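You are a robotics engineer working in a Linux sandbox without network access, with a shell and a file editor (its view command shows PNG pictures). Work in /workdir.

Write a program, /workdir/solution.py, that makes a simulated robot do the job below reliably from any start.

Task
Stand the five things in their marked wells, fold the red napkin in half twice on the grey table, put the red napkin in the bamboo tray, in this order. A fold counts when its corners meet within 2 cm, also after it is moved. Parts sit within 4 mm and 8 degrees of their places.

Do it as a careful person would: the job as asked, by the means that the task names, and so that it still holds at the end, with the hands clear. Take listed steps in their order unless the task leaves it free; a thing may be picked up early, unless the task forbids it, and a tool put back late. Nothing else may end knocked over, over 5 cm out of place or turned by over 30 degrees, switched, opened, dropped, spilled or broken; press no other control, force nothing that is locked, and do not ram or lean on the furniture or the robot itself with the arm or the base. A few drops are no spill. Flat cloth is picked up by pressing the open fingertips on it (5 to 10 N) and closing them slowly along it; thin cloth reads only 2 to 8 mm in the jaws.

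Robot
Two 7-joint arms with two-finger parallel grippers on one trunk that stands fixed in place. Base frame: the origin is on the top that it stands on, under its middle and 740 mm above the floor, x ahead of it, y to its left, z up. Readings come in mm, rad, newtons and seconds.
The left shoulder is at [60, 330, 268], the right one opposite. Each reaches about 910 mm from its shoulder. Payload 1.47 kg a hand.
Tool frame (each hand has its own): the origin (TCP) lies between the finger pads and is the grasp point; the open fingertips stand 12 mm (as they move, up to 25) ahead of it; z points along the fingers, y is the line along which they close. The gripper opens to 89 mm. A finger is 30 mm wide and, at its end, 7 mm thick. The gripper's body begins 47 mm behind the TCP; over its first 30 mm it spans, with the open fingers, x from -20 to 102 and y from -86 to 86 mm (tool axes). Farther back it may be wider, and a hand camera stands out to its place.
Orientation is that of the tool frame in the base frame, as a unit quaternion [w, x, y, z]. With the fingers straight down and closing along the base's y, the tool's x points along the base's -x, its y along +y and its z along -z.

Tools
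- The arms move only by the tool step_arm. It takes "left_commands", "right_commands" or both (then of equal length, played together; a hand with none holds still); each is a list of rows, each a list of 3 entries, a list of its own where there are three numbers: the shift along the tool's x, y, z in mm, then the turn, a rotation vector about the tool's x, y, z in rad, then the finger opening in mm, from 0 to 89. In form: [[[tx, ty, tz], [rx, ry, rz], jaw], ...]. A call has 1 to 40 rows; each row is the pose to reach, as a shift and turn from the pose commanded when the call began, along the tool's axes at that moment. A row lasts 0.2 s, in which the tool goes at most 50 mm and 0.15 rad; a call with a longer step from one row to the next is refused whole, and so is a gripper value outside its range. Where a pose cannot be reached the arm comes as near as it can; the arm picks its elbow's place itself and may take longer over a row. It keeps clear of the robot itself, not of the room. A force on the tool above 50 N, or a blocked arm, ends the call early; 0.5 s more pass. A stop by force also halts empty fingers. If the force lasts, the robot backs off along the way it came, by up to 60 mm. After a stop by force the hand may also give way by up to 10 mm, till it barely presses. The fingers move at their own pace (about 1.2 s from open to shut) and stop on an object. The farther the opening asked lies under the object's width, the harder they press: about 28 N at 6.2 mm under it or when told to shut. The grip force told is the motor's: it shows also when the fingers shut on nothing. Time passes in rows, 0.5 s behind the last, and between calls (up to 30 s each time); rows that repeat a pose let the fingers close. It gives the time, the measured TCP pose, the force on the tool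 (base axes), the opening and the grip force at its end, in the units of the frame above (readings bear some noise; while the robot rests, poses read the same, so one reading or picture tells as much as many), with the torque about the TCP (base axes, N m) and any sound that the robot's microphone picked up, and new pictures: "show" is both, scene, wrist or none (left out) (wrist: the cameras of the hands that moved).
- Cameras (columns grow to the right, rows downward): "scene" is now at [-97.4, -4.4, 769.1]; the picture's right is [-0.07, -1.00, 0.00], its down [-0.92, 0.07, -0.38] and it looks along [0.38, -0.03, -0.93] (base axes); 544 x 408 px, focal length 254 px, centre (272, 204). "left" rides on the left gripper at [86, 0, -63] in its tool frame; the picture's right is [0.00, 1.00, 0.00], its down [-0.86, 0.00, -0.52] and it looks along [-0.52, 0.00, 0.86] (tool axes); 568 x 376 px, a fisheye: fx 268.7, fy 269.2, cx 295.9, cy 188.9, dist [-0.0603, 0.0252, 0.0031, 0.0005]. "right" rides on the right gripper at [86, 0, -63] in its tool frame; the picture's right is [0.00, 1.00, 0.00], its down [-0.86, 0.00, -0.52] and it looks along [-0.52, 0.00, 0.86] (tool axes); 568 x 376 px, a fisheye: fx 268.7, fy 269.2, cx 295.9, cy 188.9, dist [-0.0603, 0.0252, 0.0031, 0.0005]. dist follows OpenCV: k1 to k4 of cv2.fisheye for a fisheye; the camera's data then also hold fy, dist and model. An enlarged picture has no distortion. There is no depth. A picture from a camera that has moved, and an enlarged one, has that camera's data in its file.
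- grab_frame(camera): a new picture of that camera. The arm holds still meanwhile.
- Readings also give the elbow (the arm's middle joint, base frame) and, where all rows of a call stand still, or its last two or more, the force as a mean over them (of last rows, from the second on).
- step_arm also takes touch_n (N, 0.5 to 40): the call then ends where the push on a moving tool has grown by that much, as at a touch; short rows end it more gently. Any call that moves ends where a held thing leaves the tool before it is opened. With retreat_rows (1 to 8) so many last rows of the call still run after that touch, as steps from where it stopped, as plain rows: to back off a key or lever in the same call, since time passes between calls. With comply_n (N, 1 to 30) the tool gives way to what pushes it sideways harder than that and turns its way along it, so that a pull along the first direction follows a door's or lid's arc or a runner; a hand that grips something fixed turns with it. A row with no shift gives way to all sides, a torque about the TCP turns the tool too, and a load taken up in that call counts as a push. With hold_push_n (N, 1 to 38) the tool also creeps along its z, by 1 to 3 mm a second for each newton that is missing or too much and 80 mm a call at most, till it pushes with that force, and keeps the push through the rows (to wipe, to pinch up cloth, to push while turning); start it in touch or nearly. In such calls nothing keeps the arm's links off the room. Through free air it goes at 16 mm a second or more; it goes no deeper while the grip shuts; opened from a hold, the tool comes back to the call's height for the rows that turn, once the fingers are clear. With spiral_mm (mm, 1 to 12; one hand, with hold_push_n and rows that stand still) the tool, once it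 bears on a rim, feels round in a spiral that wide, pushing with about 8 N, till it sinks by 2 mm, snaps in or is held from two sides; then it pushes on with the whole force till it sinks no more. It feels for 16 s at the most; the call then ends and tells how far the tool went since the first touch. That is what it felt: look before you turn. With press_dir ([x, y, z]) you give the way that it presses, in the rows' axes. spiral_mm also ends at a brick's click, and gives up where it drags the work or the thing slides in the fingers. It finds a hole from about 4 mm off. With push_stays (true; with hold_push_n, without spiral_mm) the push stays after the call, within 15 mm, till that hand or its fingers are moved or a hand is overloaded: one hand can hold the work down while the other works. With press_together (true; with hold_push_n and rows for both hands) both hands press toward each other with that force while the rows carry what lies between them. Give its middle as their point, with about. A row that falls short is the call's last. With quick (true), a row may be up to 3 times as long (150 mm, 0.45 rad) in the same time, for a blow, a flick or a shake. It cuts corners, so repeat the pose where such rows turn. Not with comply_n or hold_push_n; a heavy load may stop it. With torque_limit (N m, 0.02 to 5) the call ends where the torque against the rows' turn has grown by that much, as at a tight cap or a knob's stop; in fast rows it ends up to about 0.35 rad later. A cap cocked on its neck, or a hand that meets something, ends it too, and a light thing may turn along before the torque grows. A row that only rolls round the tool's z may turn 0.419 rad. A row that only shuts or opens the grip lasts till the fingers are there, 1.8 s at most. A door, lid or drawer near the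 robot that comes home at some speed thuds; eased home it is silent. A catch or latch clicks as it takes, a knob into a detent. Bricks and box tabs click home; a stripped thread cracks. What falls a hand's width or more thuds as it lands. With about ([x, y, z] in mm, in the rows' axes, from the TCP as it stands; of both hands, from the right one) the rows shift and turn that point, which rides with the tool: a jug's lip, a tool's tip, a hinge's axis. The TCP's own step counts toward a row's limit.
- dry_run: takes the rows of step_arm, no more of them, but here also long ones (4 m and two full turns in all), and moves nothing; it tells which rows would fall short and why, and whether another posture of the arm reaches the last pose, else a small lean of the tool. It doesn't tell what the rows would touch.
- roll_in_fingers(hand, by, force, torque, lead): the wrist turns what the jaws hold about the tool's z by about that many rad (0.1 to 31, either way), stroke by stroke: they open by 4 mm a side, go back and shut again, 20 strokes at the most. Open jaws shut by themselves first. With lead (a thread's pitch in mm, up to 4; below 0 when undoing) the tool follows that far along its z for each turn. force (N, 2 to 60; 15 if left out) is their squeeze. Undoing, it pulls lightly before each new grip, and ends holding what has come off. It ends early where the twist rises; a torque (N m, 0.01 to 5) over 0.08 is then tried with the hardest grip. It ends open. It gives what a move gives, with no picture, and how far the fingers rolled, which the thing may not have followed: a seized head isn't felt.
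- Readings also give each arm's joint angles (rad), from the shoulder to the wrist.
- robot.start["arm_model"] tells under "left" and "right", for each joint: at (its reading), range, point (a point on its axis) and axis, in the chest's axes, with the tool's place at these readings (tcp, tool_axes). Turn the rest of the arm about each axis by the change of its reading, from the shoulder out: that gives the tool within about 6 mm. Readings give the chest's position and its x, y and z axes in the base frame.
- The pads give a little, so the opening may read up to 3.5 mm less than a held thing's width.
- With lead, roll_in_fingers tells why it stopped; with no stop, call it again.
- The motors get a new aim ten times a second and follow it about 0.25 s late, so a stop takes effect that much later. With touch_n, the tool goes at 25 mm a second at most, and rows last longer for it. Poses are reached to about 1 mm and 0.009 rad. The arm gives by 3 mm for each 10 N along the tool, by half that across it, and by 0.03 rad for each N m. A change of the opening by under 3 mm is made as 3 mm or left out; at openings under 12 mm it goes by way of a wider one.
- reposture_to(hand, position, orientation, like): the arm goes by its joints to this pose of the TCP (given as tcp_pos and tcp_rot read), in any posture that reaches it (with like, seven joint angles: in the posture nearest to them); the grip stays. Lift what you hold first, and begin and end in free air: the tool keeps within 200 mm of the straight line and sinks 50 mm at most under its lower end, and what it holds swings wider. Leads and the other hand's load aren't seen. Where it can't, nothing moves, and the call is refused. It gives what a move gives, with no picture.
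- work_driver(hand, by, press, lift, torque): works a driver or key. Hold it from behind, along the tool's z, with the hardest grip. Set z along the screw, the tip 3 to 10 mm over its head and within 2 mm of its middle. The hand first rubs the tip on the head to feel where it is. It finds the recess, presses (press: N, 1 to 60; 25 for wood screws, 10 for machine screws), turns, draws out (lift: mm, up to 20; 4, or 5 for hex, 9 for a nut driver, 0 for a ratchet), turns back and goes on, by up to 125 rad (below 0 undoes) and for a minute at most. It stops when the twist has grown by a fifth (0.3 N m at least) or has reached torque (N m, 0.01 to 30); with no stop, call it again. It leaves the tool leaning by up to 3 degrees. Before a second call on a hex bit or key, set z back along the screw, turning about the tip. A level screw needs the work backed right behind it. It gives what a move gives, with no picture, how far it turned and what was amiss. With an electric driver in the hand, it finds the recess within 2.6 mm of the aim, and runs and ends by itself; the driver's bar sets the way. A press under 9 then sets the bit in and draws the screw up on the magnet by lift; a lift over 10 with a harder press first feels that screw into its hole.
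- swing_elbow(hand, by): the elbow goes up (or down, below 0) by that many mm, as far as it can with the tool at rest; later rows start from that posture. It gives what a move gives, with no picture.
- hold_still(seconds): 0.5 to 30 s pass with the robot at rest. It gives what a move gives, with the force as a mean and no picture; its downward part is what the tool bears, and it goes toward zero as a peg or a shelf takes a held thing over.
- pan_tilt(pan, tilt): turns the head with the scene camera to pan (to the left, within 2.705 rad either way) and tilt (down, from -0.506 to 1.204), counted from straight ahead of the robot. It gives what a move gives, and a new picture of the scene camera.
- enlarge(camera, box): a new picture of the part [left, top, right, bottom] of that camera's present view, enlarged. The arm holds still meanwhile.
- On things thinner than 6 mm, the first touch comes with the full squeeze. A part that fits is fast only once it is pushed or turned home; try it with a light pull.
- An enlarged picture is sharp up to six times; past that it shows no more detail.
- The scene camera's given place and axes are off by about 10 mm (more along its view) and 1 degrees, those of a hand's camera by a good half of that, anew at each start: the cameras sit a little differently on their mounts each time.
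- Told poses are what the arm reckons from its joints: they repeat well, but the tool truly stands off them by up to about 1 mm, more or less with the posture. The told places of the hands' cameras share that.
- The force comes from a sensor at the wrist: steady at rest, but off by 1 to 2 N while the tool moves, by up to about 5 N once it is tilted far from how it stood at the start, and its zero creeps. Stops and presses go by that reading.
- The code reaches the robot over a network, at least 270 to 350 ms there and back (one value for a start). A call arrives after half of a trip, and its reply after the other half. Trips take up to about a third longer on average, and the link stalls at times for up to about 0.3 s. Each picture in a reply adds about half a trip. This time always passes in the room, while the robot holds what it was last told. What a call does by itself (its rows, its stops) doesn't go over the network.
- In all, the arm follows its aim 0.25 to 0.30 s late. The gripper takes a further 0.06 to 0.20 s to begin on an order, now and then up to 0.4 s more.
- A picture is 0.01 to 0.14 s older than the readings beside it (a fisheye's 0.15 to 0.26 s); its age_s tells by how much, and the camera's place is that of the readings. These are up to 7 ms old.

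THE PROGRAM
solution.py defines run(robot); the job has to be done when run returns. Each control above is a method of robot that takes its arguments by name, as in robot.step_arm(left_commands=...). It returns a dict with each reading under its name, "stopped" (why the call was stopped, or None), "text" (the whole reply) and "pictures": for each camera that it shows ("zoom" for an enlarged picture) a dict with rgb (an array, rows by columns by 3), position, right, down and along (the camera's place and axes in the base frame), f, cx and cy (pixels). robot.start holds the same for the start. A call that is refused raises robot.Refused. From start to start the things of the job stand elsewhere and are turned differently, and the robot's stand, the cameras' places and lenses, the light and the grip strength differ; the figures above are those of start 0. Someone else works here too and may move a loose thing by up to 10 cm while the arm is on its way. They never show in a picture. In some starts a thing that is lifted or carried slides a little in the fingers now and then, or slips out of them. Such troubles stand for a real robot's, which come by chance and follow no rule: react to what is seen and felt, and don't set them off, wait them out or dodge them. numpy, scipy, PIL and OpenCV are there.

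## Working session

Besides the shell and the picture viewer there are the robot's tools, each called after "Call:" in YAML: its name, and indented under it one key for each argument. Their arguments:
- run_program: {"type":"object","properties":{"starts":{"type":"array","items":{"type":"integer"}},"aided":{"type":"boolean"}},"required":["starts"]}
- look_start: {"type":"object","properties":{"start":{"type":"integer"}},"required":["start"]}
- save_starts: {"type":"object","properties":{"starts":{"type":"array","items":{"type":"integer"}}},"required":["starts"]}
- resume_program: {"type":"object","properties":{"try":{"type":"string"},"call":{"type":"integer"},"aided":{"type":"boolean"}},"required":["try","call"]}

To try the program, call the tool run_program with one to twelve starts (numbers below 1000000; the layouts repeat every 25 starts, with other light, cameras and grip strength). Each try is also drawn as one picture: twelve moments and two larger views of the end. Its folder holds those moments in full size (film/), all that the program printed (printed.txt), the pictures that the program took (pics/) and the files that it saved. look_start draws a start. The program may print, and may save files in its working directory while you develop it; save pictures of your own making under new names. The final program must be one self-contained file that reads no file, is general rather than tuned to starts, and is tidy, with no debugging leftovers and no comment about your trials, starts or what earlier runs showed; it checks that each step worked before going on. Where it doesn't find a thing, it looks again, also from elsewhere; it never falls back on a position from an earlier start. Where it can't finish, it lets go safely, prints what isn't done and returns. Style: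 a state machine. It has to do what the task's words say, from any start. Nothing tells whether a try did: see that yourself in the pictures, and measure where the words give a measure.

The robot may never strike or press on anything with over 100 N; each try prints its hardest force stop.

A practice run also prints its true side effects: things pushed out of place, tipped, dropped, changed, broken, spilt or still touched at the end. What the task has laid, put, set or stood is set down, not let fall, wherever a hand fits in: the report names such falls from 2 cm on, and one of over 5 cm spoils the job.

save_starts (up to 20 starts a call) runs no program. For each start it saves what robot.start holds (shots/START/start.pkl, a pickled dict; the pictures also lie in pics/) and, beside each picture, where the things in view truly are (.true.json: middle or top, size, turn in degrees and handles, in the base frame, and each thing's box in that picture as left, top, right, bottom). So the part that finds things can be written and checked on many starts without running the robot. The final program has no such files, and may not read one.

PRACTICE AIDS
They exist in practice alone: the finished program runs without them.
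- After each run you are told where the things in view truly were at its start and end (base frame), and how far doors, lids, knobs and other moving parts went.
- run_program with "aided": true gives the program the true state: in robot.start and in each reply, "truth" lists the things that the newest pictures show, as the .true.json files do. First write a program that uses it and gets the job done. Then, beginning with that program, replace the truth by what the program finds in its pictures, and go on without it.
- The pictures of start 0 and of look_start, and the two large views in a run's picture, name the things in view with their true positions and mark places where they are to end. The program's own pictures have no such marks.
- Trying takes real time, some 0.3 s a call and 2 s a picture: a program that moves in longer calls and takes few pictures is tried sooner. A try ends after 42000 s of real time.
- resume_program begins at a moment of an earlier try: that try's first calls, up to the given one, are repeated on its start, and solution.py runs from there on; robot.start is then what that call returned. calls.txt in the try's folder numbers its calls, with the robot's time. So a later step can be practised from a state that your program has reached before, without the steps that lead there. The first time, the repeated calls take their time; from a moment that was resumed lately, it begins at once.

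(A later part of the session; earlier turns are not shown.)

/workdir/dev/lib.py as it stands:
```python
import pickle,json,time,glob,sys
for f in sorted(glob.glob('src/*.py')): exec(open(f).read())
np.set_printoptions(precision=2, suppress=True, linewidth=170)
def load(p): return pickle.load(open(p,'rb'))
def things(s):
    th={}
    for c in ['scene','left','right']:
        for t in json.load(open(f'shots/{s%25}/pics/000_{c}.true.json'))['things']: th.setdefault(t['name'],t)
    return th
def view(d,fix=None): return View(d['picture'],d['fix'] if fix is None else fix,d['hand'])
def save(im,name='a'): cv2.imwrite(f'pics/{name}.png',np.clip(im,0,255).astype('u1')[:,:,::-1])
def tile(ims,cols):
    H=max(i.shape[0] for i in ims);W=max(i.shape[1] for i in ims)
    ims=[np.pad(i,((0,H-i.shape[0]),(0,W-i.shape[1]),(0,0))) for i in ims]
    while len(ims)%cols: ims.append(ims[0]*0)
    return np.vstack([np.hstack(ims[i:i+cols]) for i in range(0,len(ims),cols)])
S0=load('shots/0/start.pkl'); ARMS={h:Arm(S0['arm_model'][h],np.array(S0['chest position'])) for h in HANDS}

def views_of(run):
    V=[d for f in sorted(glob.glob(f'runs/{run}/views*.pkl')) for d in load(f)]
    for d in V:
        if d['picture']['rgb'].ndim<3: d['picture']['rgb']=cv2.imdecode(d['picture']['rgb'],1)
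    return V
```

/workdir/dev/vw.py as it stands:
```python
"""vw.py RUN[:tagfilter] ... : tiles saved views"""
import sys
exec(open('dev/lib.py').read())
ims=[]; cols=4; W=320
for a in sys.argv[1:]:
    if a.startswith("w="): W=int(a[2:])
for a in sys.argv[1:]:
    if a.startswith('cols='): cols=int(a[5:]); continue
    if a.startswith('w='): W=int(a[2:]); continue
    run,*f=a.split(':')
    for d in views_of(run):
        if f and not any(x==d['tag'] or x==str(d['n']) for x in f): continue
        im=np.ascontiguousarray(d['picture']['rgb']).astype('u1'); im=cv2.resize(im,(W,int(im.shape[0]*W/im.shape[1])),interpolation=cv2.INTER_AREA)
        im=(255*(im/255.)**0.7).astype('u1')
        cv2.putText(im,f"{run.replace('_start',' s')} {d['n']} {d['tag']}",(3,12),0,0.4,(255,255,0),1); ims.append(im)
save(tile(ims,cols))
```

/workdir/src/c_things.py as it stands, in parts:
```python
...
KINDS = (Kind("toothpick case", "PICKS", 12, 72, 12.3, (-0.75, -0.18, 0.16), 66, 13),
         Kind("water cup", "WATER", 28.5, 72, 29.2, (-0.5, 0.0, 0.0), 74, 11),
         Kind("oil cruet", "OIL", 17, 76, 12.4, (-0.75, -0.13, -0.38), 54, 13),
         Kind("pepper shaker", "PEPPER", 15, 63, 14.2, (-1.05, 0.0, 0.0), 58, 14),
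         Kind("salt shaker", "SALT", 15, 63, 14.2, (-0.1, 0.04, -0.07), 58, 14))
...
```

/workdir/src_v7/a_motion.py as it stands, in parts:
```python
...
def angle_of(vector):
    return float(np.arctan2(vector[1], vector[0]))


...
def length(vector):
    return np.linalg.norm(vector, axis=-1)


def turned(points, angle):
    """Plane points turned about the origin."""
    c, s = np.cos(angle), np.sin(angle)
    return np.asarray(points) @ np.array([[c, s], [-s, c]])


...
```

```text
truly, at the end (base frame, mm): salt shaker middle [188.0, 170.0, 37.0], turned -110.0 degrees; pepper shaker middle [188.0, 216.0, 37.0], turned 175.0 degrees; oil cruet middle [188.0, 264.0, 43.0], turned -10.0 degrees; toothpick case middle [188.0, 309.0, 41.0], turned -16.0 degrees; water cup middle [188.0, 359.0, 41.0], turned -3.0 degrees; red napkin middle [340.0, 247.0, 7.0], its own corners [[425.0, 171.0, 7.0], [412.0, 172.0, 10.0], [422.0, 170.0, 6.0], [423.0, 169.0, 7.0]], 27% lying open; grey table top [153.0, -15.0, 0.0], turned -90.0 degrees; taste tray top [341.0, 270.0, 5.0], turned 90.0 degrees; red mailer left inner wall middle [345.0, 624.0, 2.0], turned to 0.0 degrees (shut 90.0, open 0.0); red mailer left wall top middle [345.0, 657.0, 2.0], turned to 0.0 degrees (shut 90.0, open 0.0); red mailer left outer wall middle [345.0, 691.0, 2.0], turned to -0.0 degrees (shut 90.0, open 0.0); red mailer left front ear middle [426.0, 702.0, 2.0], turned to -0.0 degrees (shut 90.0, open 0.0); sea salt tin middle [301.0, 525.0, 9.0], turned 176.0 degrees; red mailer left back ear middle [263.0, 702.0, 2.0], turned to 0.0 degrees (shut 90.0, open 0.0); red mailer middle [345.0, 810.0, 2.0], turned 90.0 degrees; red mailer front wall middle [427.0, 810.0, 2.0], turned to 0.0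 degrees (shut 90.0, open 0.0)
truly, parts that move: red mailer left lid wing turns from 90 (shut) to 0 (open) degrees: 0 at the start, 0 to 0 on the way, 0 at the end; red mailer back wall turns from 90 (shut) to 0 (open) degrees: -0 at the start, -0 to -0 on the way, -0 at the end; red mailer lid turns from 90 (shut) to 0 (open) degrees: -0 at the start, -0 to -0 on the way, -0 at the end; red mailer right outer wall turns from 90 (shut) to 0 (open) degrees: -0 at the start, -0 to -0 on the way, -0 at the end; red mailer right back ear turns from 90 (shut) to 0 (open) degrees: 0 at the start, 0 to 0 on the way, 0 at the end; red mailer tuck flap turns from 90 (shut) to 0 (open) degrees: -0 at the start, -0 to -0 on the way, -0 at the end; red mailer left inner wall turns from 90 (shut) to 0 (open) degrees: 0 at the start, 0 to 0 on the way, 0 at the end; red mailer left wall top turns from 90 (shut) to 0 (open) degrees: 0 at the start, 0 to 0 on the way, 0 at the end

start 94: the program ran to its end; ended at 731 s after 415 calls; force stops 0; side effects: none; picture: runs/066_start94/film.png
truly, at the start (base frame, mm): salt shaker middle [344.0, -375.0, 32.0], turned -40.0 degrees; pepper shaker middle [434.0, -275.0, 32.0], turned -85.0 degrees; oil cruet middle [188.0, -210.0, 38.0], turned -135.0 degrees; toothpick case middle [404.0, -338.0, 36.0], turned 104.0 degrees; water cup middle [234.0, -396.0, 36.0], turned -122.0 degrees; red napkin middle [267.0, -50.0, 20.0], its own corners [[243.0, -77.0, 1.0], [164.0, -22.0, 23.0], [229.0, 43.0, 1.0], [378.0, -119.0, 1.0]], 31% lying open; grey table top [154.0, -15.0, 0.0], turned -90.0 degrees; taste tray top [340.0, 270.0, 5.0], turned 90.0 degrees; hand grip middle [286.0, -560.0, 6.0],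 turned 90.0 degrees; cap nut middle [196.0, -555.0, 9.0], turned -90.0 degrees; seed catcher middle [285.0, -655.0, 10.0], turned 90.0 degrees; bamboo tray middle [300.0, 270.0, 10.0], turned 90.0 degrees
truly, at the end (base frame, mm): salt shaker middle [187.0, 169.0, 37.0], turned 0.0 degrees; pepper shaker middle [187.0, 217.0, 37.0], turned -71.0 degrees; oil cruet middle [187.0, 263.0, 43.0], turned -146.0 degrees; toothpick case middle [187.0, 308.0, 41.0], turned 112.0 degrees; water cup middle [177.0, 371.0, 42.0], turned -75.0 degrees; red napkin middle [267.0, -50.0, 20.0], its own corners [[243.0, -77.0, 1.0], [164.0, -22.0, 23.0], [229.0, 43.0, 1.0], [378.0, -119.0, 1.0]], 31% lying open; grey table top [154.0, -15.0, 0.0], turned -90.0 degrees; taste tray top [340.0, 269.0, 5.0], turned 90.0 degrees; red mailer left inner wall middle [344.0, 624.0, 2.0], turned to 0.0 degrees (shut 90.0, open 0.0); red mailer left wall top middle [344.0, 657.0, 2.0], turned to 0.0 degrees (shut 90.0, open 0.0); red mailer left outer wall middle [344.0, 691.0, 2.0], turned to -0.0 degrees (shut 90.0, open 0.0); red mailer left front ear middle [426.0, 702.0, 2.0], turned to -0.0 degrees (shut 90.0, open 0.0); sea salt tin middle [301.0, 525.0, 9.0], turned 176.0 degrees; red mailer left back ear middle [263.0, 702.0, 2.0], turned to 0.0 degrees (shut 90.0, open 0.0); red mailer middle [344.0, 810.0, 2.0], turned 90.0 degrees; red mailer front wall middle [427.0, 810.0, 2.0], turned to 0.0 degrees (shut 90.0, open 0.0)
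truly, parts that move: red mailer left inner wall turns from 90 (shut) to 0 (open) degrees: 0 at the start, 0 to 0 on the way, 0 at the end; red mailer left front ear turns from 90 (shut) to 0 (open) degrees: -0 at the start, -0 to -0 on the way, -0 at the end; red mailer left lid wing turns from 90 (shut) to 0 (open) degrees: 0 at the start, 0 to 0 on the way, 0 at the end; red mailer lid turns from 90 (shut) to 0 (open) degrees: -0 at the start, -0 to -0 on the way, -0 at the end; red mailer left wall top turns from 90 (shut) to 0 (open) degrees: 0 at the start, 0 to 0 on the way, 0 at the end; red mailer left outer wall turns from 90 (shut) to 0 (open) degrees: -0 at the start, -0 to -0 on the way, -0 at the end; red mailer left back ear turns from 90 (shut) to 0 (open) degrees: 0 at the start, 0 to 0 on the way, 0 at the end; red mailer front wall turns from 90 (shut) to 0 (open) degrees: 0 at the start, 0 to 0 on the way, 0 at the end
```

```bash
cd /workdir && for d in runs/066*; do echo $d $(grep -o "real [0-9]* t=[0-9.]*" $d/calls.log | tail -1) $(tail -1 $d/log.txt | cut -c1-80); done; python3 dev/t76.py 066; for s in 86 89 94; do echo == $s; cut -c1-170 runs/066_start$s/log.txt | tail -70; done
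```

```text
runs/066_start83 real 4944 t=786.7 The job is done.
runs/066_start84 real 7500 t=1139.0 The job is done.
runs/066_start85 real 6684 t=1048.3 The job is done.
runs/066_start86 real 1490 t=356.2 Not done: the water cup is not in its well; the oil cruet is not in its well; th
runs/066_start87 real 5665 t=908.0 The job is done.
runs/066_start88 real 6698 t=1071.2 The job is done.
runs/066_start89 real 2076 t=555.2 Not done: the toothpick case is not in its well; the water cup is not in its wel
runs/066_start90 real 6211 t=988.1 The job is done.
runs/066_start91 real 6164 t=956.6 The job is done.
runs/066_start92 real 5298 t=858.9 The job is done.
runs/066_start93 real 4981 t=822.2 The job is done.
runs/066_start94 real 3216 t=730.5 Not done: the water cup is not in its well; the napkin is not folded twice; the
066 83 pred  10.1 | tail [10  0 10] head [4 6 1] g2.4 g2.9 fold 12 turn 12 chec 12
066 84 pred  -0.0 | tail [5 9 0] head [1 4 0] g2.2 g3.3 fold 13 turn 11 chec 12
066 85 pred   1.5 | tail [1 1 2] head [4 2 1] g2.0 g2.3 fold 8 turn 12 chec 12
066 87 pred  -4.5 | tail [0 3 0] head [ 2 -3  0] g2.5 g2.8 fold 11 turn 11 chec 14
066 88 pred   0.5 | tail [ 1 -1  1] head [9 1 0] g3.1 g2.4 fold 18 turn 18 chec 19
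066 90 pred  -8.5 | tail [ 8 -2 -1] head [11 -1  0] g11.2 g11.2 fold 311 g1.8 g1.8 fold 25 turn 25 chec 26
066 91 pred  -1.0 | tail [ 2 -3 -1] head [ 2 -3 -1] g2.4 g2.8 fold 11 turn 11 chec 11
066 92 pred  -4.0 | tail [ 2 -3 -1] head [ 3  2 -6] g2.5 g2.5 fold 25 turn 26 chec 17
066 93 pred   3.0 | tail [ 0 -1  0] head [8 5 0] g2.8 g2.4 fold 12 turn 19 chec 13
== 86
STATE locate_tray 0.0 call 0
STATE measure_wells 9.9 call 4
STATE survey_things 28.0 call 13
STATE pick 45.2 call 22
   top PICKS 0.0 [-0.75 -0.92]
STATE carry 59.5 call 29
STATE place 64.7 call 30
   top PICKS 95.0 [3.02 0.21]
   feel True [([193.0, 245.9, 85.5], 18.5, [-0.2, -0.3, 0.5])]
   feel True [([194.4, 245.6, 71.3], 4.3, [0.0, 0.0, 0.1])]
STATE check_seat 81.3 call 40
   top PICKS 5.0 [0.91 0.51]
STATE survey_things 83.8 call 43
STATE pick 102.4 call 53
   top WATER 0.0 [2.29 4.71]
STATE carry 114.5 call 60
STATE place 120.0 call 61
   top WATER 95.0 [ 5.83 -3.27]
   feel True [([188.7, 301.6, 86.5], 11.5, [0.1, 0.2, 0.4])]
STATE check_seat 131.8 call 68
   top WATER 5.0 None
   top WATER 5.0 None
   top WATER 5.0 None
Trouble: the water cup does not show in its well
STATE recover 141.6 call 77
STATE locate_tray 143.2 call 78
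STATE measure_wells 147.5 call 81
Trouble: the wells do not lie in their row
STATE recover 160.6 call 87
STATE locate_tray 162.3 call 88
STATE measure_wells 166.8 call 91
Trouble: the wells do not lie in their row
STATE recover 180.0 call 97
STATE locate_tray 181.7 call 98
STATE measure_wells 186.2 call 101
STATE survey_things 204.3 call 110
STATE pick 232.3 call 128
   top PEPPER 0.0 [ 0.08 -6.48]
STATE carry 249.2 call 134
STATE place 253.9 call 135
   top PEPPER 95.0 [2.72 0.5 ]
   feel True [([192.3, 151.9, 76.3], 17.3, [0.1, 0.2, 0.6])]
   feel True [([195.2, 151.2, 62.5], 3.5, [0.1, -0.1, 0.8])]
STATE check_seat 270.6 call 145
   top PEPPER 5.0 [ 0.74 -0.15]
STATE survey_things 273.1 call 148
STATE pick 288.7 call 157
   top WATER 0.0 None
Trouble: the water cup is not where it was seen
STATE recover 295.7 call 162
STATE locate_tray 299.1 call 164
STATE measure_wells 302.4 call 167
Trouble: the wells do not lie in their row
STATE recover 315.7 call 173
STATE locate_tray 317.4 call 174
STATE measure_wells 321.9 call 177
Trouble: the wells do not lie in their row
STATE recover 335.1 call 183
STATE locate_tray 336.8 call 184
STATE measure_wells 341.3 call 187
Trouble: the wells do not lie in their row
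STATE recover 354.6 call 193
Not done: the water cup is not in its well; the oil cruet is not in its well; the salt shaker is not in its well; the napkin is not folded twice; the napkin is not in the
== 89
STATE locate_tray 0.0 call 0
STATE measure_wells 10.5 call 4
STATE survey_things 28.6 call 13
STATE pick 45.0 call 22
   top PICKS 0.0 [-0.36  2.1 ]
STATE carry 58.5 call 29
STATE place 63.8 call 30
   top PICKS 95.0 [2.18 1.92]
Trouble: a hand fell short of its goal
STATE recover 69.1 call 34
Trouble: a hand fell short of its goal
   feel True [([192.1, 245.2, 102.2], 44.2, [0.0, 0.2, 0.1])]
STATE locate_tray 79.2 call 38
STATE measure_wells 83.4 call 41
STATE survey_things 101.3 call 50
STATE stand_up 131.9 call 68
Trouble: row 1 steps farther than a row can; nothing moved
STATE recover 156.3 call 75
STATE locate_tray 159.3 call 77
STATE measure_wells 163.7 call 80
STATE survey_things 181.4 call 89
STATE stand_up 210.6 call 107
Trouble: row 1 steps farther than a row can; nothing moved
STATE recover 235.0 call 114
STATE locate_tray 238.9 call 116
STATE measure_wells 243.6 call 119
STATE survey_things 261.5 call 128
STATE stand_up 290.1 call 146
Trouble: row 1 steps farther than a row can; nothing moved
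STATE recover 315.0 call 153
STATE locate_tray 317.9 call 155
STATE measure_wells 322.2 call 158
STATE survey_things 339.9 call 167
STATE stand_up 367.6 call 185
Trouble: row 1 steps farther than a row can; nothing moved
STATE recover 391.6 call 192
STATE locate_tray 394.6 call 194
STATE measure_wells 399.1 call 197
STATE survey_things 417.2 call 206
STATE stand_up 447.1 call 224
Trouble: row 1 steps farther than a row can; nothing moved
STATE recover 472.0 call 231
STATE locate_tray 475.0 call 233
STATE measure_wells 479.5 call 236
STATE survey_things 498.0 call 245
STATE stand_up 527.6 call 263
Trouble: row 1 steps farther than a row can; nothing moved
STATE recover 552.4 call 270
Not done: the toothpick case is not in its well; the water cup is not in its well; the oil cruet is not in its well; the pepper shaker is not in its well; the salt shaker
== 94
   feel True [([191.9, 349.4, 87.3], 12.3, [0.0, 1.4, 2.7])]
   feel True [([190.9, 351.0, 85.8], 10.8, [0.6, 1.1, 2.5])]
STATE check_seat 155.7 call 84
   top WATER 5.0 None
   top WATER 5.0 None
   top WATER 5.0 None
Trouble: the water cup does not show in its well
STATE recover 165.4 call 93
STATE locate_tray 167.0 call 94
STATE measure_wells 171.0 call 97
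STATE survey_things 188.7 call 106
STATE pick 217.5 call 124
   top OIL 0.0 [2.09 6.35]
STATE carry 231.1 call 130
STATE place 235.6 call 131
   top OIL 95.0 [ 2.04 -0.23]
   feel True [([193.4, 250.9, 58.3], 3.3, [1.3, 1.2, 1.8])]
STATE check_seat 247.4 call 138
   top OIL 5.0 [-0.05  0.48]
STATE survey_things 249.8 call 141
STATE survey_things 265.2 call 150
STATE pick 293.6 call 168
   top PEPPER 0.0 [-2.18 -1.63]
STATE carry 309.1 call 174
STATE place 313.9 call 175
   top PEPPER 95.0 [ 2.16 -1.2 ]
   feel True [([194.0, 201.9, 76.4], 17.4, [1.7, 1.8, 1.6])]
   feel True [([195.0, 202.5, 63.4], 4.4, [1.1, 1.9, 2.4])]
STATE check_seat 330.4 call 185
   top PEPPER 5.0 [-0.22  1.57]
STATE survey_things 332.8 call 188
STATE survey_things 348.2 call 197
STATE pick 376.5 call 215
   top SALT 0.0 [-2.46  2.  ]
STATE carry 391.7 call 221
STATE place 397.1 call 222
   top SALT 95.0 [1.98 0.29]
   feel True [([193.2, 155.3, 62.3], 3.3, [1.4, 1.6, 2.1])]
STATE check_seat 409.8 call 229
   top SALT 5.0 [-1.56 -0.2 ]
STATE survey_things 412.1 call 232
STATE survey_things 429.3 call 241
Trouble: the water cup does not show
STATE recover 456.6 call 259
STATE locate_tray 462.4 call 260
STATE measure_wells 464.7 call 263
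STATE survey_things 482.3 call 272
Trouble: the water cup does not show
STATE recover 509.9 call 290
STATE locate_tray 515.2 call 291
STATE measure_wells 517.6 call 294
STATE survey_things 535.2 call 303
Trouble: the water cup does not show
STATE recover 563.4 call 321
STATE locate_tray 568.7 call 322
STATE measure_wells 571.1 call 325
STATE survey_things 588.7 call 334
Trouble: the water cup does not show
STATE recover 618.5 call 352
STATE locate_tray 624.4 call 353
STATE measure_wells 626.8 call 356
STATE survey_things 644.3 call 365
Trouble: the water cup does not show
STATE recover 672.1 call 383
STATE locate_tray 678.1 call 384
STATE measure_wells 680.5 call 387
STATE survey_things 698.0 call 396
Trouble: the water cup does not show
STATE recover 725.2 call 414
Not done: the water cup is not in its well; the napkin is not folded twice; the napkin is not in the tray.
```

```bash
cd /workdir && sed -n 1,30p runs/066_start94/log.txt | cut -c1-170; grep -n "" runs/066_start86/calls.log | sed -n '/^[0-9]*:5[3-9] /,/^[0-9]*:70 /p' | cut -c1-330; python3 dev/vw.py 066_start86:pick:place:check_seat w=300 cols=4
```

```text
STATE locate_tray 0.0 call 0
STATE measure_wells 9.8 call 4
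STATE survey_things 27.2 call 13
STATE pick 44.2 call 22
   top PICKS 0.0 [-1.05 -0.21]
STATE carry 57.3 call 29
STATE place 62.8 call 30
   top PICKS 95.0 [1.71 0.76]
   feel True [([193.7, 295.0, 70.0], 3.0, [1.2, 1.4, 2.8])]
STATE check_seat 74.6 call 37
   top PICKS 5.0 [-0.91  0.25]
STATE survey_things 76.9 call 40
STATE pick 92.7 call 49
   top WATER 0.0 [-1.62  3.19]
STATE carry 104.6 call 56
STATE place 110.4 call 57
   top WATER 95.0 [0.79 1.57]
   feel True [([190.9, 346.2, 91.1], 16.1, [1.3, 1.7, 1.8])]
   feel True [([193.5, 346.1, 90.8], 15.8, [1.1, 1.9, 2.1])]
   feel True [([193.3, 346.8, 89.7], 14.7, [0.9, 1.5, 1.0])]
   feel True [([193.0, 347.0, 89.8], 14.8, [1.0, 2.0, 2.1])]
   feel True [([192.0, 347.7, 88.3], 13.3, [0.5, 2.3, 3.0])]
   feel True [([194.9, 346.4, 89.7], 14.7, [0.9, 2.0, 1.9])]
   feel True [([192.0, 349.5, 87.6], 12.6, [0.6, 1.6, 1.5])]
   feel True [([192.6, 350.2, 87.9], 12.9, [0.9, 1.3, 1.9])]
   feel True [([192.8, 350.1, 87.8], 12.8, [0.3, 2.0, 2.9])]
   feel True [([191.9, 349.4, 87.3], 12.3, [0.0, 1.4, 2.7])]
   feel True [([190.9, 351.0, 85.8], 10.8, [0.6, 1.1, 2.5])]
STATE check_seat 155.7 call 84
   top WATER 5.0 None
55:53 grab_frame {'camera': 'right'} real 401
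56:54 reposture_to {'hand': 'right', 'position': [194.898844701008, -424.4470650172334, 142.05378332460157]} real 419 t=106.8 |r [194.7, -424.3, 142.0] F[-0.3, -0.3, 0.4] gap 88.9 gf 0.0 None
57:55 step_arm {'right_commands': 1} real 425 t=108.1 |r [194.7, -423.9, 141.9] F[-0.5, -0.2, 0.4] gap 76.8 gf 0.1 None
58:56 dry_run {'right_commands': 4} real 427
59:57 hold_still {'seconds': 0.5} real 432 t=109.9  None
60:58 grab_frame {'camera': 'right'} real 435
61:59 step_arm {'right_commands': 5} real 444 t=112.3 |r [207.8, -397.0, 73.9] F[-0.4, -0.3, 0.2] gap 76.8 gf 0.0 None
62:60 step_arm {'right_commands': 1} real 456 t=114.5 |r [207.8, -397.0, 73.8] F[-0.6, -0.2, 0.8] gap 57.3 gf 27.5 None
63:61 step_arm {'right_commands': 23} real 486 t=120.0 |r [242.1, 214.8, 168.3] F[0.3, -0.4, -0.6] gap 56.2 gf 25.4 None
64:62 hold_still {'seconds': 0.5} real 491 t=121.4  None
65:63 enlarge {'camera': 'right', 'box': [212, 123, 385, 339]} real 496
66:64 step_arm {'right_commands': 8} real 507 t=124.4 |r [188.1, 301.5, 113.9] F[-0.1, -0.3, -0.3] gap 56.2 gf 25.2 None
67:65 step_arm {'right_commands': 2} real 512 t=125.7 |r [187.7, 301.4, 103.2] F[-0.4, 0.0, -0.2] gap 56.2 gf 25.7 None
68:66 step_arm {'right_commands': 12, 'touch_n': 3} real 522 t=128.6 |r [188.7, 301.6, 86.5] F[0.1, 0.2, 0.4] gap 56.2 gf 25.4 stopped in row 10 (right hand): the force on the tool changed by as much as was asked; the commanded pose now lies on the row's line, as far along as the tool got
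69:      > stopped in row 10 (right hand): the force on the tool changed by as much as was asked; the commanded pose now lies on the row's line, as far along as the tool got
70:67 step_arm {'right_commands': 1} real 531 t=130.1 |r [187.6, 301.7, 86.6] F[0.0, 0.1, 0.3] gap 68.2 gf 0.5 None
71:68 step_arm {'right_commands': 4} real 539 t=131.8 |r [186.9, 300.9, 169.1] F[-0.6, 0.1, 0.3] gap 68.2 gf 0.1 None
72:69 reposture_to {'hand': 'right', 'position': [187.91529130583504, 301.0835963098615, 168.94146946601515]} real 544 t=133.8 |r [188.3, 301.5, 168.9] F[-0.3, 0.1, 0.5] gap 68.2 gf 0.1 None
73:70 hold_still {'seconds': 0.5} real 548 t=135.1  None
```

View /workdir/pics/a.png

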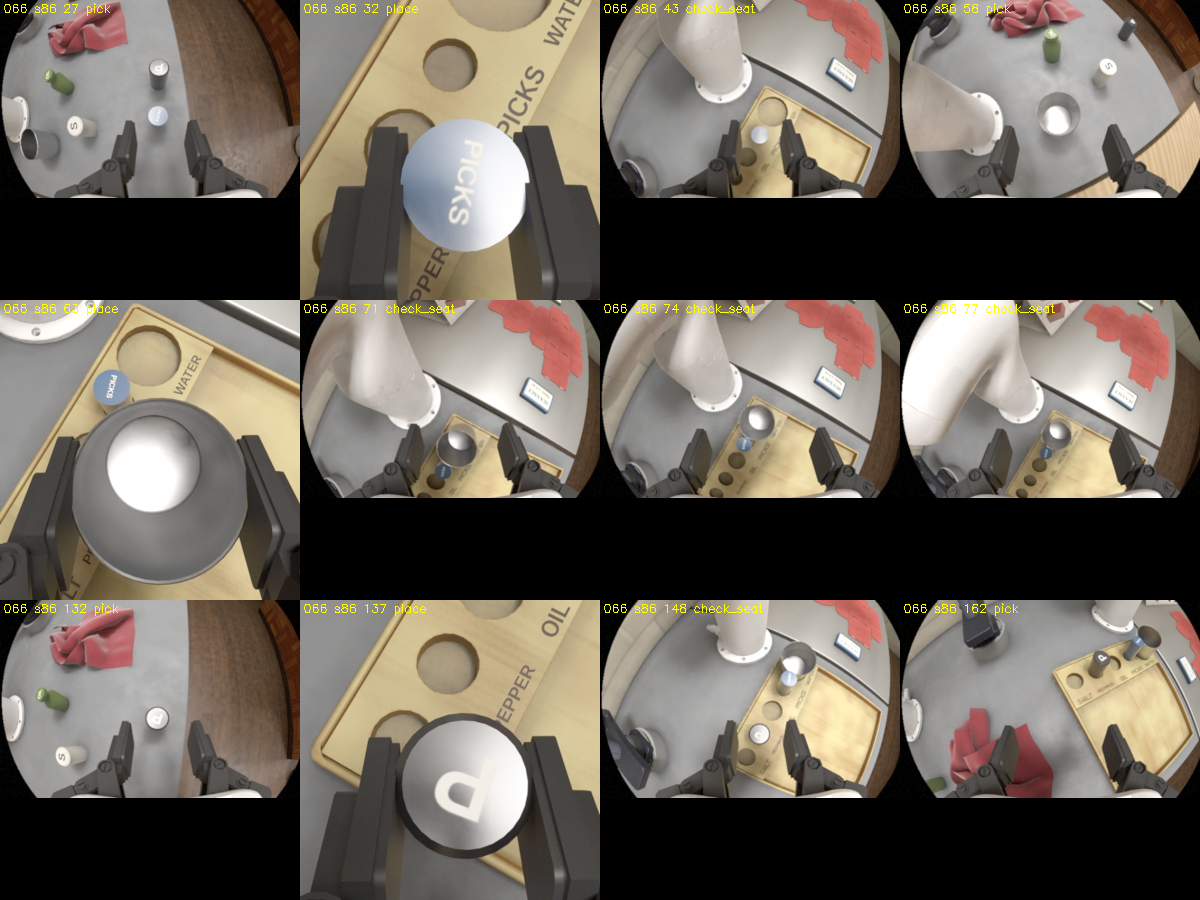

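```bash
cd /workdir && cat > dev/t79.py <<'E'
exec(open('dev/lib.py').read())
import os,re
out=[]
for r in sorted(sum([glob.glob(f'runs/{a}*') for a in sys.argv[1:]],[])):
    run=os.path.basename(r)
    if not os.path.exists(r+'/views.pkl'): continue
    V=load(r+'/views.pkl')
    for i,d in enumerate(V):
        if d['tag']=='place' and 'hand' in d:
            if d['picture']['rgb'].ndim<3: d['picture']['rgb']=cv2.imdecode(d['picture']['rgb'],1)
            p=d['hand'][0]; t=min([t for t in d['truth'] or [] if t['name'] in [k.name for k in KINDS]],key=lambda t:length(np.array(t['middle'])-p),default=None)
            out.append(dict(d,run=run,t=t,truth=None))
pickle.dump(out,open('pics/held.pkl','wb')); print(len(out)); print(out[1]['t'])
E
python3 dev/t79.py 06; cat > dev/t80.py <<'E'
exec(open('dev/lib.py').read())
D=load('pics/held.pkl')
for k in KINDS:
    R=[]
    for d in D:
        t=d['t']
        if t and t['name']==k.name:
            p,ax,g=d['hand']; h=angle_of(ax[:,0]); m=np.array(t['middle'])-p
            R.append((d['run'],*turned(m[:2],-h),m[2],g))
    A=np.array([r[1:] for r in R]); med=np.median(A,0); print(k.name,len(R),med)
    for r,a in zip(R,A):
        if length((a-med)[:3])>2.5: print('    ',r[0],a-med)
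E
python3 dev/t80.py
```

```text
Traceback (most recent call last):
  File "/workdir/dev/t79.py", line 11, in <module>
    p=d['hand'][0]; t=min([t for t in d['truth'] or [] if t['name'] in [k.name for k in KINDS]],key=lambda t:length(np.array(t['middle'])-p),default=None)
                      ~~~^^^^^^^^^^^^^^^^^^^^^^^^^^^^^^^^^^^^^^^^^^^^^^^^^^^^^^^^^^^^^^^^^^^^^^^^^^^^^^^^^^^^^^^^^^^^^^^^^^^^^^^^^^^^^^^^^^^^^^^^^^^^^^^^^
  File "/workdir/dev/t79.py", line 11, in <lambda>
    p=d['hand'][0]; t=min([t for t in d['truth'] or [] if t['name'] in [k.name for k in KINDS]],key=lambda t:length(np.array(t['middle'])-p),default=None)
                                                                                                                             ~^^^^^^^^^^
KeyError: 'middle'
Traceback (most recent call last):
  File "/workdir/dev/t80.py", line 2, in <module>
    D=load('pics/held.pkl')
  File "<string>", line 4, in load
FileNotFoundError: [Errno 2] No such file or directory: 'pics/held.pkl'
```

```bash
cd /workdir && python3 - <<'E'
exec(open('dev/lib.py').read())
for s in (86,94,89):
  for d in load(f'runs/066_start{s}/views.pkl'):
    if d['tag'] in('place','check_seat') and d['n']<95:
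        print(s,d['n'],d['tag'],d['hand'][0],[{k:v for k,v in t.items() if k not in('box','size','handles')} for t in d['truth'] or [] if t['name'] in ('water cup','toothpick case')])
E
```

```text
86 32 place [223.1 194.3 161.6] [{'name': 'toothpick case', 'centre': [216.0, 208.0, 132.0], 'yaw': -74.0, 'tilt': 0, 'foot_top_z': [96.0, 168.0]}, {'name': 'water cup', 'centre': [212.0, -386.0, 36.0], 'yaw': 164.0, 'tilt': 0, 'foot_top_z': [0.0, 72.0]}]
86 43 check_seat [194.5 245.  160.6] [{'name': 'toothpick case', 'centre': [187.0, 259.0, 41.0], 'yaw': -72.0, 'tilt': 0, 'foot_top_z': [5.0, 77.0]}, {'name': 'water cup', 'centre': [212.0, -386.0, 36.0], 'yaw': 164.0, 'tilt': 0, 'foot_top_z': [0.0, 72.0]}]
86 63 place [242.  214.2 168.2] [{'name': 'toothpick case', 'centre': [187.0, 259.0, 41.0], 'yaw': -72.0, 'tilt': 0, 'foot_top_z': [5.0, 77.0]}, {'name': 'water cup', 'centre': [236.0, 226.0, 136.0], 'yaw': -138.0, 'tilt': 8, 'foot_top_z': [95.0, 176.0]}]
86 71 check_seat [188.4 301.4 168.4] [{'name': 'toothpick case', 'centre': [188.0, 258.0, 42.0], 'yaw': -71.0, 'tilt': 3, 'foot_top_z': [5.0, 78.0]}, {'name': 'water cup', 'centre': [187.0, 306.0, 47.0], 'yaw': -135.0, 'tilt': 17, 'foot_top_z': [1.0, 93.0]}]
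86 74 check_seat [207.7 266.1 189. ] [{'name': 'toothpick case', 'centre': [188.0, 258.0, 42.0], 'yaw': -71.0, 'tilt': 3, 'foot_top_z': [5.0, 78.0]}, {'name': 'water cup', 'centre': [187.0, 306.0, 47.0], 'yaw': -135.0, 'tilt': 17, 'foot_top_z': [1.0, 93.0]}]
86 77 check_seat [198.3 283.7 238.9] [{'name': 'toothpick case', 'centre': [188.0, 258.0, 42.0], 'yaw': -71.0, 'tilt': 3, 'foot_top_z': [5.0, 78.0]}, {'name': 'water cup', 'centre': [187.0, 306.0, 47.0], 'yaw': -135.0, 'tilt': 17, 'foot_top_z': [1.0, 93.0]}]
94 32 place [222.3 244.4 161. ] [{'name': 'toothpick case', 'centre': [216.0, 258.0, 132.0], 'yaw': 113.0, 'tilt': 0, 'foot_top_z': [95.0, 168.0]}, {'name': 'water cup', 'centre': [234.0, -396.0, 36.0], 'yaw': -122.0, 'tilt': 0, 'foot_top_z': [0.0, 72.0]}]
94 40 check_seat [192.9 293.9 161.4] [{'name': 'toothpick case', 'centre': [187.0, 309.0, 41.0], 'yaw': 113.0, 'tilt': 0, 'foot_top_z': [5.0, 77.0]}, {'name': 'water cup', 'centre': [234.0, -396.0, 36.0], 'yaw': -122.0, 'tilt': 0, 'foot_top_z': [0.0, 72.0]}]
94 59 place [240.4 263.3 168.1] [{'name': 'toothpick case', 'centre': [187.0, 309.0, 41.0], 'yaw': 113.0, 'tilt': 0, 'foot_top_z': [5.0, 77.0]}, {'name': 'water cup', 'centre': [235.0, 275.0, 131.0], 'yaw': -64.0, 'tilt': 1, 'foot_top_z': [95.0, 168.0]}]
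94 87 check_seat [191.4 349.3 168.9] [{'name': 'toothpick case', 'centre': [188.0, 308.0, 41.0], 'yaw': 113.0, 'tilt': 0, 'foot_top_z': [5.0, 77.0]}, {'name': 'water cup', 'centre': [177.0, 371.0, 42.0], 'yaw': -75.0, 'tilt': 68, 'foot_top_z': [-3.0, 87.0]}]
94 90 check_seat [211.6 314.8 188.7] [{'name': 'toothpick case', 'centre': [188.0, 308.0, 41.0], 'yaw': 113.0, 'tilt': 0, 'foot_top_z': [5.0, 77.0]}, {'name': 'water cup', 'centre': [177.0, 371.0, 42.0], 'yaw': -75.0, 'tilt': 68, 'foot_top_z': [-3.0, 87.0]}]
94 93 check_seat [201.5 331.7 239. ] [{'name': 'toothpick case', 'centre': [188.0, 308.0, 41.0], 'yaw': 113.0, 'tilt': 0, 'foot_top_z': [5.0, 77.0]}, {'name': 'water cup', 'centre': [177.0, 371.0, 42.0], 'yaw': -75.0, 'tilt': 68, 'foot_top_z': [-3.0, 87.0]}]
89 32 place [222.1 195.4 161.1] [{'name': 'toothpick case', 'centre': [216.0, 208.0, 114.0], 'yaw': -140.0, 'tilt': 1, 'foot_top_z': [78.0, 150.0]}, {'name': 'water cup', 'centre': [231.0, -272.0, 36.0], 'yaw': -147.0, 'tilt': 0, 'foot_top_z': [0.0, 72.0]}]
```

```bash
cd /workdir && sed -i "s/t\['middle'\]/t['centre']/" dev/t79.py dev/t80.py && python3 dev/t79.py 06 && cat > dev/t80.py <<'E'
exec(open('dev/lib.py').read())
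D=load('pics/held.pkl')
for k in KINDS:
    R=[]
    for d in D:
        t=d['t']
        if t and t['name']==k.name:
            p,ax,g=d['hand']; h=angle_of(ax[:,0]); m=np.array(t['centre'])-p
            R.append((d['run'],*turned(m[:2],-h),m[2],g,t['tilt']))
    A=np.array([r[1:] for r in R]); med=np.median(A,0); print(k.name,len(R),med)
    for r,a in zip(R,A):
        if length((a-med)[:3])>2.5 or a[4]>1: print('    ',r[0],a-med)
E
python3 dev/t80.py; grep -h -A14 "top WATER 95" runs/06*/log.txt | awk '/top WATER 95/{printf "\n%s", $0; on=1; next} /STATE/{on=0} on&&/feel/{split($0,a,"], "); split(a[2],b,","); printf " %s", b[1]}'
```

```text
283
{'name': 'oil cruet', 'centre': [217.0, 213.0, 132.0], 'size': [34.0, 34.0, 76.0], 'yaw': 95.0, 'tilt': 0, 'foot_top_z': [94.0, 170.0]}
toothpick case 60 [ 13.99   0.09 -29.9   23.75   0.  ]
     060_start35 [ 0.04  0.43 -2.6  -0.05  0.  ]
     065_start78 [  0.61  -0.19 -19.3   -0.15   0.  ]
     065_start79 [ -1.59   0.02 -17.     0.25   1.  ]
     065_start79 [-1.38 -1.34 -2.4  -0.25  0.  ]
     066_start89 [ -0.02  -0.95 -17.2   -0.15   1.  ]
water cup 57 [ 11.71  -0.01 -37.8   57.2    0.  ]
     060_start39 [ 1.54 -1.01  1.8  -0.8   2.  ]
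     060_start43 [ 2.37  0.69 -0.3  -0.8   2.  ]
     062_start50 [ 1.77  0.01  1.5  -0.8   3.  ]
     065_start72 [-1.68  0.14  0.7   0.    2.  ]
     065_start82 [ 0.32  0.58  0.3  -0.8   3.  ]
     066_start86 [ 1.51 -0.62  5.6  -1.    8.  ]
oil cruet 55 [ 13.88  -0.01 -15.9   33.6    0.  ]
     060_start39 [ 2.58 -0.33  0.9  -0.3   0.  ]
     064_start61 [-2.17 -0.41 -1.1   0.1   2.  ]
     066_start83 [-1.12  0.13 -4.4  -0.4   2.  ]
pepper shaker 57 [ 14.73  -0.05 -26.5   29.6    0.  ]
     060_start41 [ 1.97  0.05 -1.5  -0.4   2.  ]
     060_start42 [-0.79 -0.54 -3.2   0.    2.  ]
     062_start51 [ 0.04 -0.91 -2.5  -0.5   1.  ]
     064_start61 [-0.03 -0.55 -0.5   0.    2.  ]
     066_start94 [-0.27 -0.73  0.2   0.    2.  ]
salt shaker 54 [ 14.99  -0.06 -26.45  29.8    0.  ]
     064_start67 [-1.43 -0.13 -5.15 -0.7   3.  ]
     065_start75 [ 4.74  0.62 -0.05 -0.2   0.  ]
     065_start81 [-0.21  0.19 -5.55 -0.7   3.  ]

   top WATER 95.0 [ 0.75 -0.1 ] 13.8 13.4 4.3
   top WATER 95.0 [0.99 0.1 ] 4.3
   top WATER 95.0 [ 0.1  -0.59] 5.9
   top WATER 95.0 [1.4  0.11] 2.5
   top WATER 95.0 [0.97 0.47] 14.5 14.4 4.9
   top WATER 95.0 [ 1.56 -0.7 ] 3.2
   top WATER 95.0 [ 2.21 -0.05] 14.0 4.4
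   top WATER 95.0 [0.8  0.67] 11.9
   top WATER 95.0 [ 1.24 -0.05] 4.5
   top WATER 95.0 [ 0.71 -0.48] 4.0
   top WATER 95.0 [ 3.35 -1.17] 18.2 13.7 14.0 18.2 18.0 18.2 17.5
   top WATER 95.0 [ 2.58 -0.02] 18.0 4.2
   top WATER 95.0 [1.72 0.04] 4.1
   top WATER 95.0 [1.13 0.18] 3.2
   top WATER 95.0 [ 3.43 -2.12] 16.6 16.1 16.1 16.3 16.3 16.2 15.9 15.0 1.9
   top WATER 95.0 [1.74 0.12] 15.7 15.4 3.8
   top WATER 95.0 [ 1.95 -1.3 ] 13.9 13.5 4.2
   top WATER 95.0 [1.89 0.21] 13.9 13.6 4.0
   top WATER 95.0 [ 1.3  -0.46] 14.0 3.9
   top WATER 95.0 [ 1.64 -0.36] 3.7
   top WATER 95.0 [2.41 0.06] 4.7
   top WATER 95.0 [0.3  0.48] 4.4
   top WATER 95.0 [ 1.46 -0.73] 3.9
   top WATER 95.0 [ 1.33 -0.15] 3.7
   top WATER 95.0 [ 1.44 -0.19] 4.0
   top WATER 95.0 [ 1.73 -0.19] 3.9
   top WATER 95.0 [ 0.69 -0.32] 4.0
   top WATER 95.0 [ 1.58 -1.02] 3.5
   top WATER 95.0 [ 1.24 -0.08] 13.3 4.3
   top WATER 95.0 [ 2.73 -0.37] 14.1 14.0 4.1
   top WATER 95.0 [ 0.52 -0.28] 4.6
   top WATER 95.0 [0.22 0.04] 5.5
   top WATER 95.0 [ 2.06 -0.57] 4.4
   top WATER 95.0 [ 1.49 -0.8 ] 4.0
   top WATER 95.0 [ 0.75 -0.37] 14.7 14.4 4.9
   top WATER 95.0 [ 2.81 -3.11] 3.5
   top WATER 95.0 [ 1.38 -0.19] 3.8
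   top WATER 95.0 [1.43 0.43] 13.9 13.5 3.9
   top WATER 95.0 [ 2.06 -0.7 ] 4.7
   top WATER 95.0 [ 1.18 -0.87] 4.1
   top WATER 95.0 [ 1.85 -0.56] 3.9
   top WATER 95.0 [ 2.96 -2.24] 4.1
   top WATER 95.0 [ 1.31 -0.94] 3.6
   top WATER 95.0 [ 1.43 -0.43] 4.1
   top WATER 95.0 [ 1.61 -1.14] 4.0
   top WATER 95.0 [ 1.46 -0.89] 17.0 3.6
   top WATER 95.0 [ 1.75 -0.74] 4.2
   top WATER 95.0 [ 1.42 -0.68] 3.8
   top WATER 95.0 [1.74 0.3 ] 5.2
   top WATER 95.0 [ 5.83 -3.27] 11.5
   top WATER 95.0 [ 1.72 -0.01] 4.0
   top WATER 95.0 [ 1.58 -0.77] 4.7
   top WATER 95.0 [ 1.53 -0.06] 4.5
   top WATER 95.0 [1.21 0.22] 4.0
   top WATER 95.0 [ 1.3  -0.03] 3.8
   top WATER 95.0 [ 0.06 -0.95] 3.5
   top WATER 95.0 [0.79 1.57] 16.1 15.8 14.7 14.8 13.3 14.7 12.6 12.9 12.8 12.3 10.8
```

```bash
cd /workdir && sed -n '/^57 /,/^85 /p' runs/066_start94/calls.log | grep -v "^      >" | cut -c1-150; echo; sed -n '/^27 /,/^39 /p' runs/066_start89/calls.log | cut -c1-330;  sed -n '/^67 /,/^76 /p' runs/066_start89/calls.log | cut -c1-330
```

```text
57 step_arm {'right_commands': 24} real 431 t=110.4 |r [240.2, 263.6, 168.3] F[1.2, 1.5, 1.0] gap 56.7 gf 25.7 None
58 hold_still {'seconds': 0.5} real 436 t=111.8  None
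59 enlarge {'camera': 'right', 'box': [216, 122, 394, 353]} real 439
60 step_arm {'right_commands': 7} real 452 t=114.5 |r [190.7, 346.0, 113.1] F[0.5, 1.3, 1.1] gap 56.7 gf 25.8 None
61 step_arm {'right_commands': 2} real 458 t=115.8 |r [191.3, 345.7, 103.3] F[1.2, 1.3, 1.1] gap 56.7 gf 26.2 None
62 step_arm {'right_commands': 12, 'touch_n': 3} real 466 t=118.2 |r [190.9, 346.2, 91.1] F[1.3, 1.7, 1.8] gap 56.7 gf 26.0 stopped in row 8 (right ha
63 step_arm {'right_commands': 2} real 471 t=119.4 |r [191.6, 345.5, 103.5] F[1.0, 1.3, 0.9] gap 56.7 gf 25.8 None
64 step_arm {'right_commands': 1} real 478 t=120.5 |r [194.0, 345.6, 103.2] F[1.1, 1.6, 0.9] gap 56.7 gf 25.6 None
65 step_arm {'right_commands': 12, 'touch_n': 3} real 493 t=123.0 |r [193.5, 346.1, 90.8] F[1.1, 1.9, 2.1] gap 56.7 gf 25.9 stopped in row 8 (right ha
66 step_arm {'right_commands': 7, 'touch_n': 9} real 506 t=124.9 |r [193.3, 346.8, 89.7] F[0.9, 1.5, 1.0] gap 56.7 gf 26.0 stopped in row 6 (right han
67 step_arm {'right_commands': 2} real 515 t=126.2 |r [194.0, 345.2, 103.6] F[0.8, 1.6, 0.8] gap 56.7 gf 25.6 None
68 step_arm {'right_commands': 1} real 521 t=127.3 |r [192.8, 346.1, 103.1] F[1.0, 1.4, 0.9] gap 56.7 gf 25.6 None
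69 step_arm {'right_commands': 12, 'touch_n': 3} real 540 t=129.8 |r [193.0, 347.0, 89.8] F[1.0, 2.0, 2.1] gap 56.7 gf 25.3 stopped in row 9 (right ha
70 step_arm {'right_commands': 6, 'touch_n': 9} real 554 t=131.7 |r [192.0, 347.7, 88.3] F[0.5, 2.3, 3.0] gap 56.4 gf 25.2 stopped in row 5 (right han
71 step_arm {'right_commands': 2} real 562 t=133.0 |r [193.5, 345.9, 102.8] F[1.4, 1.9, 0.7] gap 56.4 gf 25.0 None
72 step_arm {'right_commands': 1} real 568 t=134.1 |r [195.9, 346.0, 103.7] F[1.0, 1.9, 0.3] gap 56.4 gf 25.2 None
73 step_arm {'right_commands': 12, 'touch_n': 3} real 582 t=136.5 |r [194.9, 346.4, 89.7] F[0.9, 2.0, 1.9] gap 56.4 gf 25.2 stopped in row 8 (right ha
74 step_arm {'right_commands': 6, 'touch_n': 9} real 593 t=138.5 |r [192.0, 349.5, 87.6] F[0.6, 1.6, 1.5] gap 56.4 gf 24.8 stopped in row 6 (right han
75 step_arm {'right_commands': 2} real 597 t=139.8 |r [194.2, 347.6, 103.8] F[1.3, 1.5, 0.7] gap 56.4 gf 25.2 None
76 step_arm {'right_commands': 1} real 607 t=141.0 |r [193.6, 349.8, 103.8] F[1.2, 1.5, 1.0] gap 56.4 gf 25.3 None
77 step_arm {'right_commands': 12, 'touch_n': 3} real 627 t=143.8 |r [192.6, 350.2, 87.9] F[0.9, 1.3, 1.9] gap 56.4 gf 25.8 stopped in row 9 (right ha
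78 step_arm {'right_commands': 6, 'touch_n': 9} real 641 t=145.7 |r [192.8, 350.1, 87.8] F[0.3, 2.0, 2.9] gap 56.4 gf 24.8 stopped in row 5 (right han
79 step_arm {'right_commands': 2} real 651 t=146.9 |r [194.4, 348.4, 102.7] F[1.2, 1.4, 0.9] gap 56.4 gf 25.4 None
80 step_arm {'right_commands': 1} real 659 t=148.0 |r [192.5, 348.9, 103.3] F[1.1, 1.4, 0.9] gap 56.4 gf 25.5 None
81 step_arm {'right_commands': 12, 'touch_n': 3} real 677 t=150.6 |r [191.9, 349.4, 87.3] F[0.0, 1.4, 2.7] gap 56.4 gf 24.5 stopped in row 9 (right ha
82 step_arm {'right_commands': 5, 'touch_n': 9} real 688 t=152.6 |r [190.9, 351.0, 85.8] F[0.6, 1.1, 2.5] gap 56.4 gf 25.6 stopped in row 5 (right han
83 step_arm {'right_commands': 1} real 695 t=154.0 |r [190.9, 351.0, 85.7] F[1.2, 1.6, 1.7] gap 68.9 gf 0.1 None
84 step_arm {'right_commands': 4} real 700 t=155.7 |r [190.5, 348.8, 169.2] F[1.1, 1.9, 1.5] gap 68.9 gf 0.0 None
85 reposture_to {'hand': 'right', 'position': [191.4530860967468, 349.2757134489153, 168.97594251040732]} real 708 t=157.6 |r [191.2, 349.5, 169.4] F[

27 grab_frame {'camera': 'right'} real 170
28 step_arm {'right_commands': 5} real 178 t=56.2 |r [334.1, -406.6, 65.8] F[-0.1, 0.0, 0.6] gap 44.1 gf 0.1 None
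29 step_arm {'right_commands': 1} real 189 t=58.5 |r [334.0, -406.3, 65.5] F[-0.1, 0.3, 0.8] gap 23.6 gf 20.9 None
30 step_arm {'right_commands': 22} real 215 t=63.8 |r [222.1, 195.9, 161.1] F[-0.1, 0.2, 0.1] gap 23.6 gf 21.6 None
31 hold_still {'seconds': 0.5} real 223 t=65.2  None
32 enlarge {'camera': 'right', 'box': [237, 169, 348, 321]} real 228
33 step_arm {'right_commands': 6} real 241 t=67.8 |r [191.5, 244.8, 105.4] F[-0.1, 0.0, -0.2] gap 23.6 gf 21.2 None
34 step_arm {'right_commands': 2} real 248 t=69.1 |r [192.9, 245.7, 102.0] F[-0.7, -1.7, 11.9] gap 23.6 gf 21.3 None
35 step_arm {'right_commands': 2} real 258 t=70.4 |r [192.2, 244.3, 154.3] F[0.2, -0.1, -0.1] gap 23.6 gf 21.7 None
36 step_arm {'right_commands': 33, 'touch_n': 3} real 275 t=75.4 |r [192.1, 245.2, 102.2] F[0.0, 0.2, 0.1] gap 23.6 gf 21.3 stopped in row 20 (right hand): the force on the tool changed by as much as was asked; the commanded pose now lies on the row's line, as far along as the tool got
      > stopped in row 20 (right hand): the force on the tool changed by as much as was asked; the commanded pose now lies on the row's line, as far along as the tool got
37 step_arm {'right_commands': 1} real 281 t=76.9 |r [192.1, 245.1, 102.1] F[-0.1, 0.2, 0.3] gap 37.6 gf 0.0 None
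38 step_arm {'left_commands': 3, 'right_commands': 3} real 288 t=79.2 |l [362.8, 640.4, 263.3] F[-0.1, 0.1, -0.2] gap 88.9 gf 0.0 |r [192.0, 244.2, 169.6] F[0.0, 0.1, 0.2] gap 37.6 gf 0.1 None
39 step_arm {'right_commands': 9} real 299 t=82.0 |r [323.1, 98.7, 314.9] F[0.1, -0.2, 0.0] gap 88.9 gf 0.0 None
67 hold_still {'seconds': 0.5} real 485 t=131.9  None
68 grab_frame {'camera': 'right'} real 487
69 reposture_to {'hand': 'right', 'position': [230.97122461652768, 265.9018966252282, 169.96439846740344]} real 538 t=145.6 |r [231.0, 265.3, 170.0] F[-0.1, 0.1, 0.0] gap 88.9 gf 0.0 None
70 step_arm {'right_commands': 1} real 545 t=147.3 |r [231.3, 265.9, 169.9] F[0.1, 0.2, -0.3] gap 44.1 gf 0.0 None
71 step_arm {'right_commands': 1} real 551 t=148.6 |r [230.5, 266.0, 136.4] F[0.2, 0.2, -0.3] gap 44.1 gf 0.0 None
72 hold_still {'seconds': 0.5} real 555 t=149.9  None
73 grab_frame {'camera': 'right'} real 559
74 step_arm {'right_commands': 1} real 564 t=151.7 |r [231.3, 265.6, 169.6] F[0.1, 0.0, -0.3] gap 44.1 gf 0.1 None
75 step_arm {'right_commands': 20} real 582 t=156.3 |r [199.2, 265.7, 169.8] F[0.1, 0.3, -0.2] gap 44.1 gf 0.0 None
      > right hand out of reach, approached as far as the arm can: row 15 (row 15: the arm would meet the other arm; short by 1.0 mm and 0.07 rad)
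76 step_arm {'right_commands': 1} real 586 t=158.2 |r [199.4, 265.8, 169.9] F[0.2, 0.4, -0.2] gap 58.1 gf 0.1 None
```

```bash
cd /workdir && cat > dev/t81.py <<'E'
exec(open('dev/lib.py').read())
D=[d for d in load('pics/held.pkl') if d['t'] and d['t']['name']=='water cup']
want=['066_start94','066_start86','060_start43','062_start50','065_start72','065_start82','060_start39','066_start83','066_start84','066_start85','066_start87','066_start88']
ims=[]
for w in want:
    d=[d for d in D if d['run']==w][0]; im=np.ascontiguousarray(d['picture']['rgb']).astype('u1'); im=cv2.resize(im,(230,int(im.shape[0]*230/im.shape[1])),interpolation=cv2.INTER_AREA)
    cv2.putText(im,f"{w} t{d['t']['tilt']}",(3,12),0,0.4,(255,0,255),1); ims.append(im); print(w,d['fix']*[1,1,1,1000,1000,1000],d['picture']['rgb'].shape)
save(tile(ims,6))
E
python3 dev/t81.py
```

```text
066_start94 [ -4.11  -1.06  -3.5    1.68  -7.02 -17.23] (568, 568, 3)
066_start86 [ -1.38   4.58  -8.83  16.04  -6.84 -11.78] (568, 568, 3)
060_start43 [  3.03   2.81  -4.2   -0.42  -3.98 -13.4 ] (568, 568, 3)
062_start50 [  0.43  -6.99 -11.82   2.46  -1.8   -8.92] (568, 568, 3)
065_start72 [ -0.04   0.6   -6.3    1.46 -13.84 -10.64] (568, 568, 3)
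065_start82 [ -0.88   1.28 -18.76   0.85  -5.43  -8.65] (568, 568, 3)
060_start39 [  0.93   2.63   3.03   0.3    4.01 -10.96] (568, 568, 3)
066_start83 [ -0.62   5.82 -15.37   4.7   -7.96 -12.83] (568, 568, 3)
066_start84 [ -0.75   4.64  -2.24  -9.11 -16.64  -9.74] (568, 568, 3)
066_start85 [ 0.26  3.82 -1.35  1.2  -3.97 -6.37] (568, 568, 3)
066_start87 [  1.77   2.04  -1.13   4.63  -1.53 -12.57] (568, 568, 3)
066_start88 [ 0.75  1.55  2.35 -4.95 -3.58 -6.9 ] (568, 568, 3)
```

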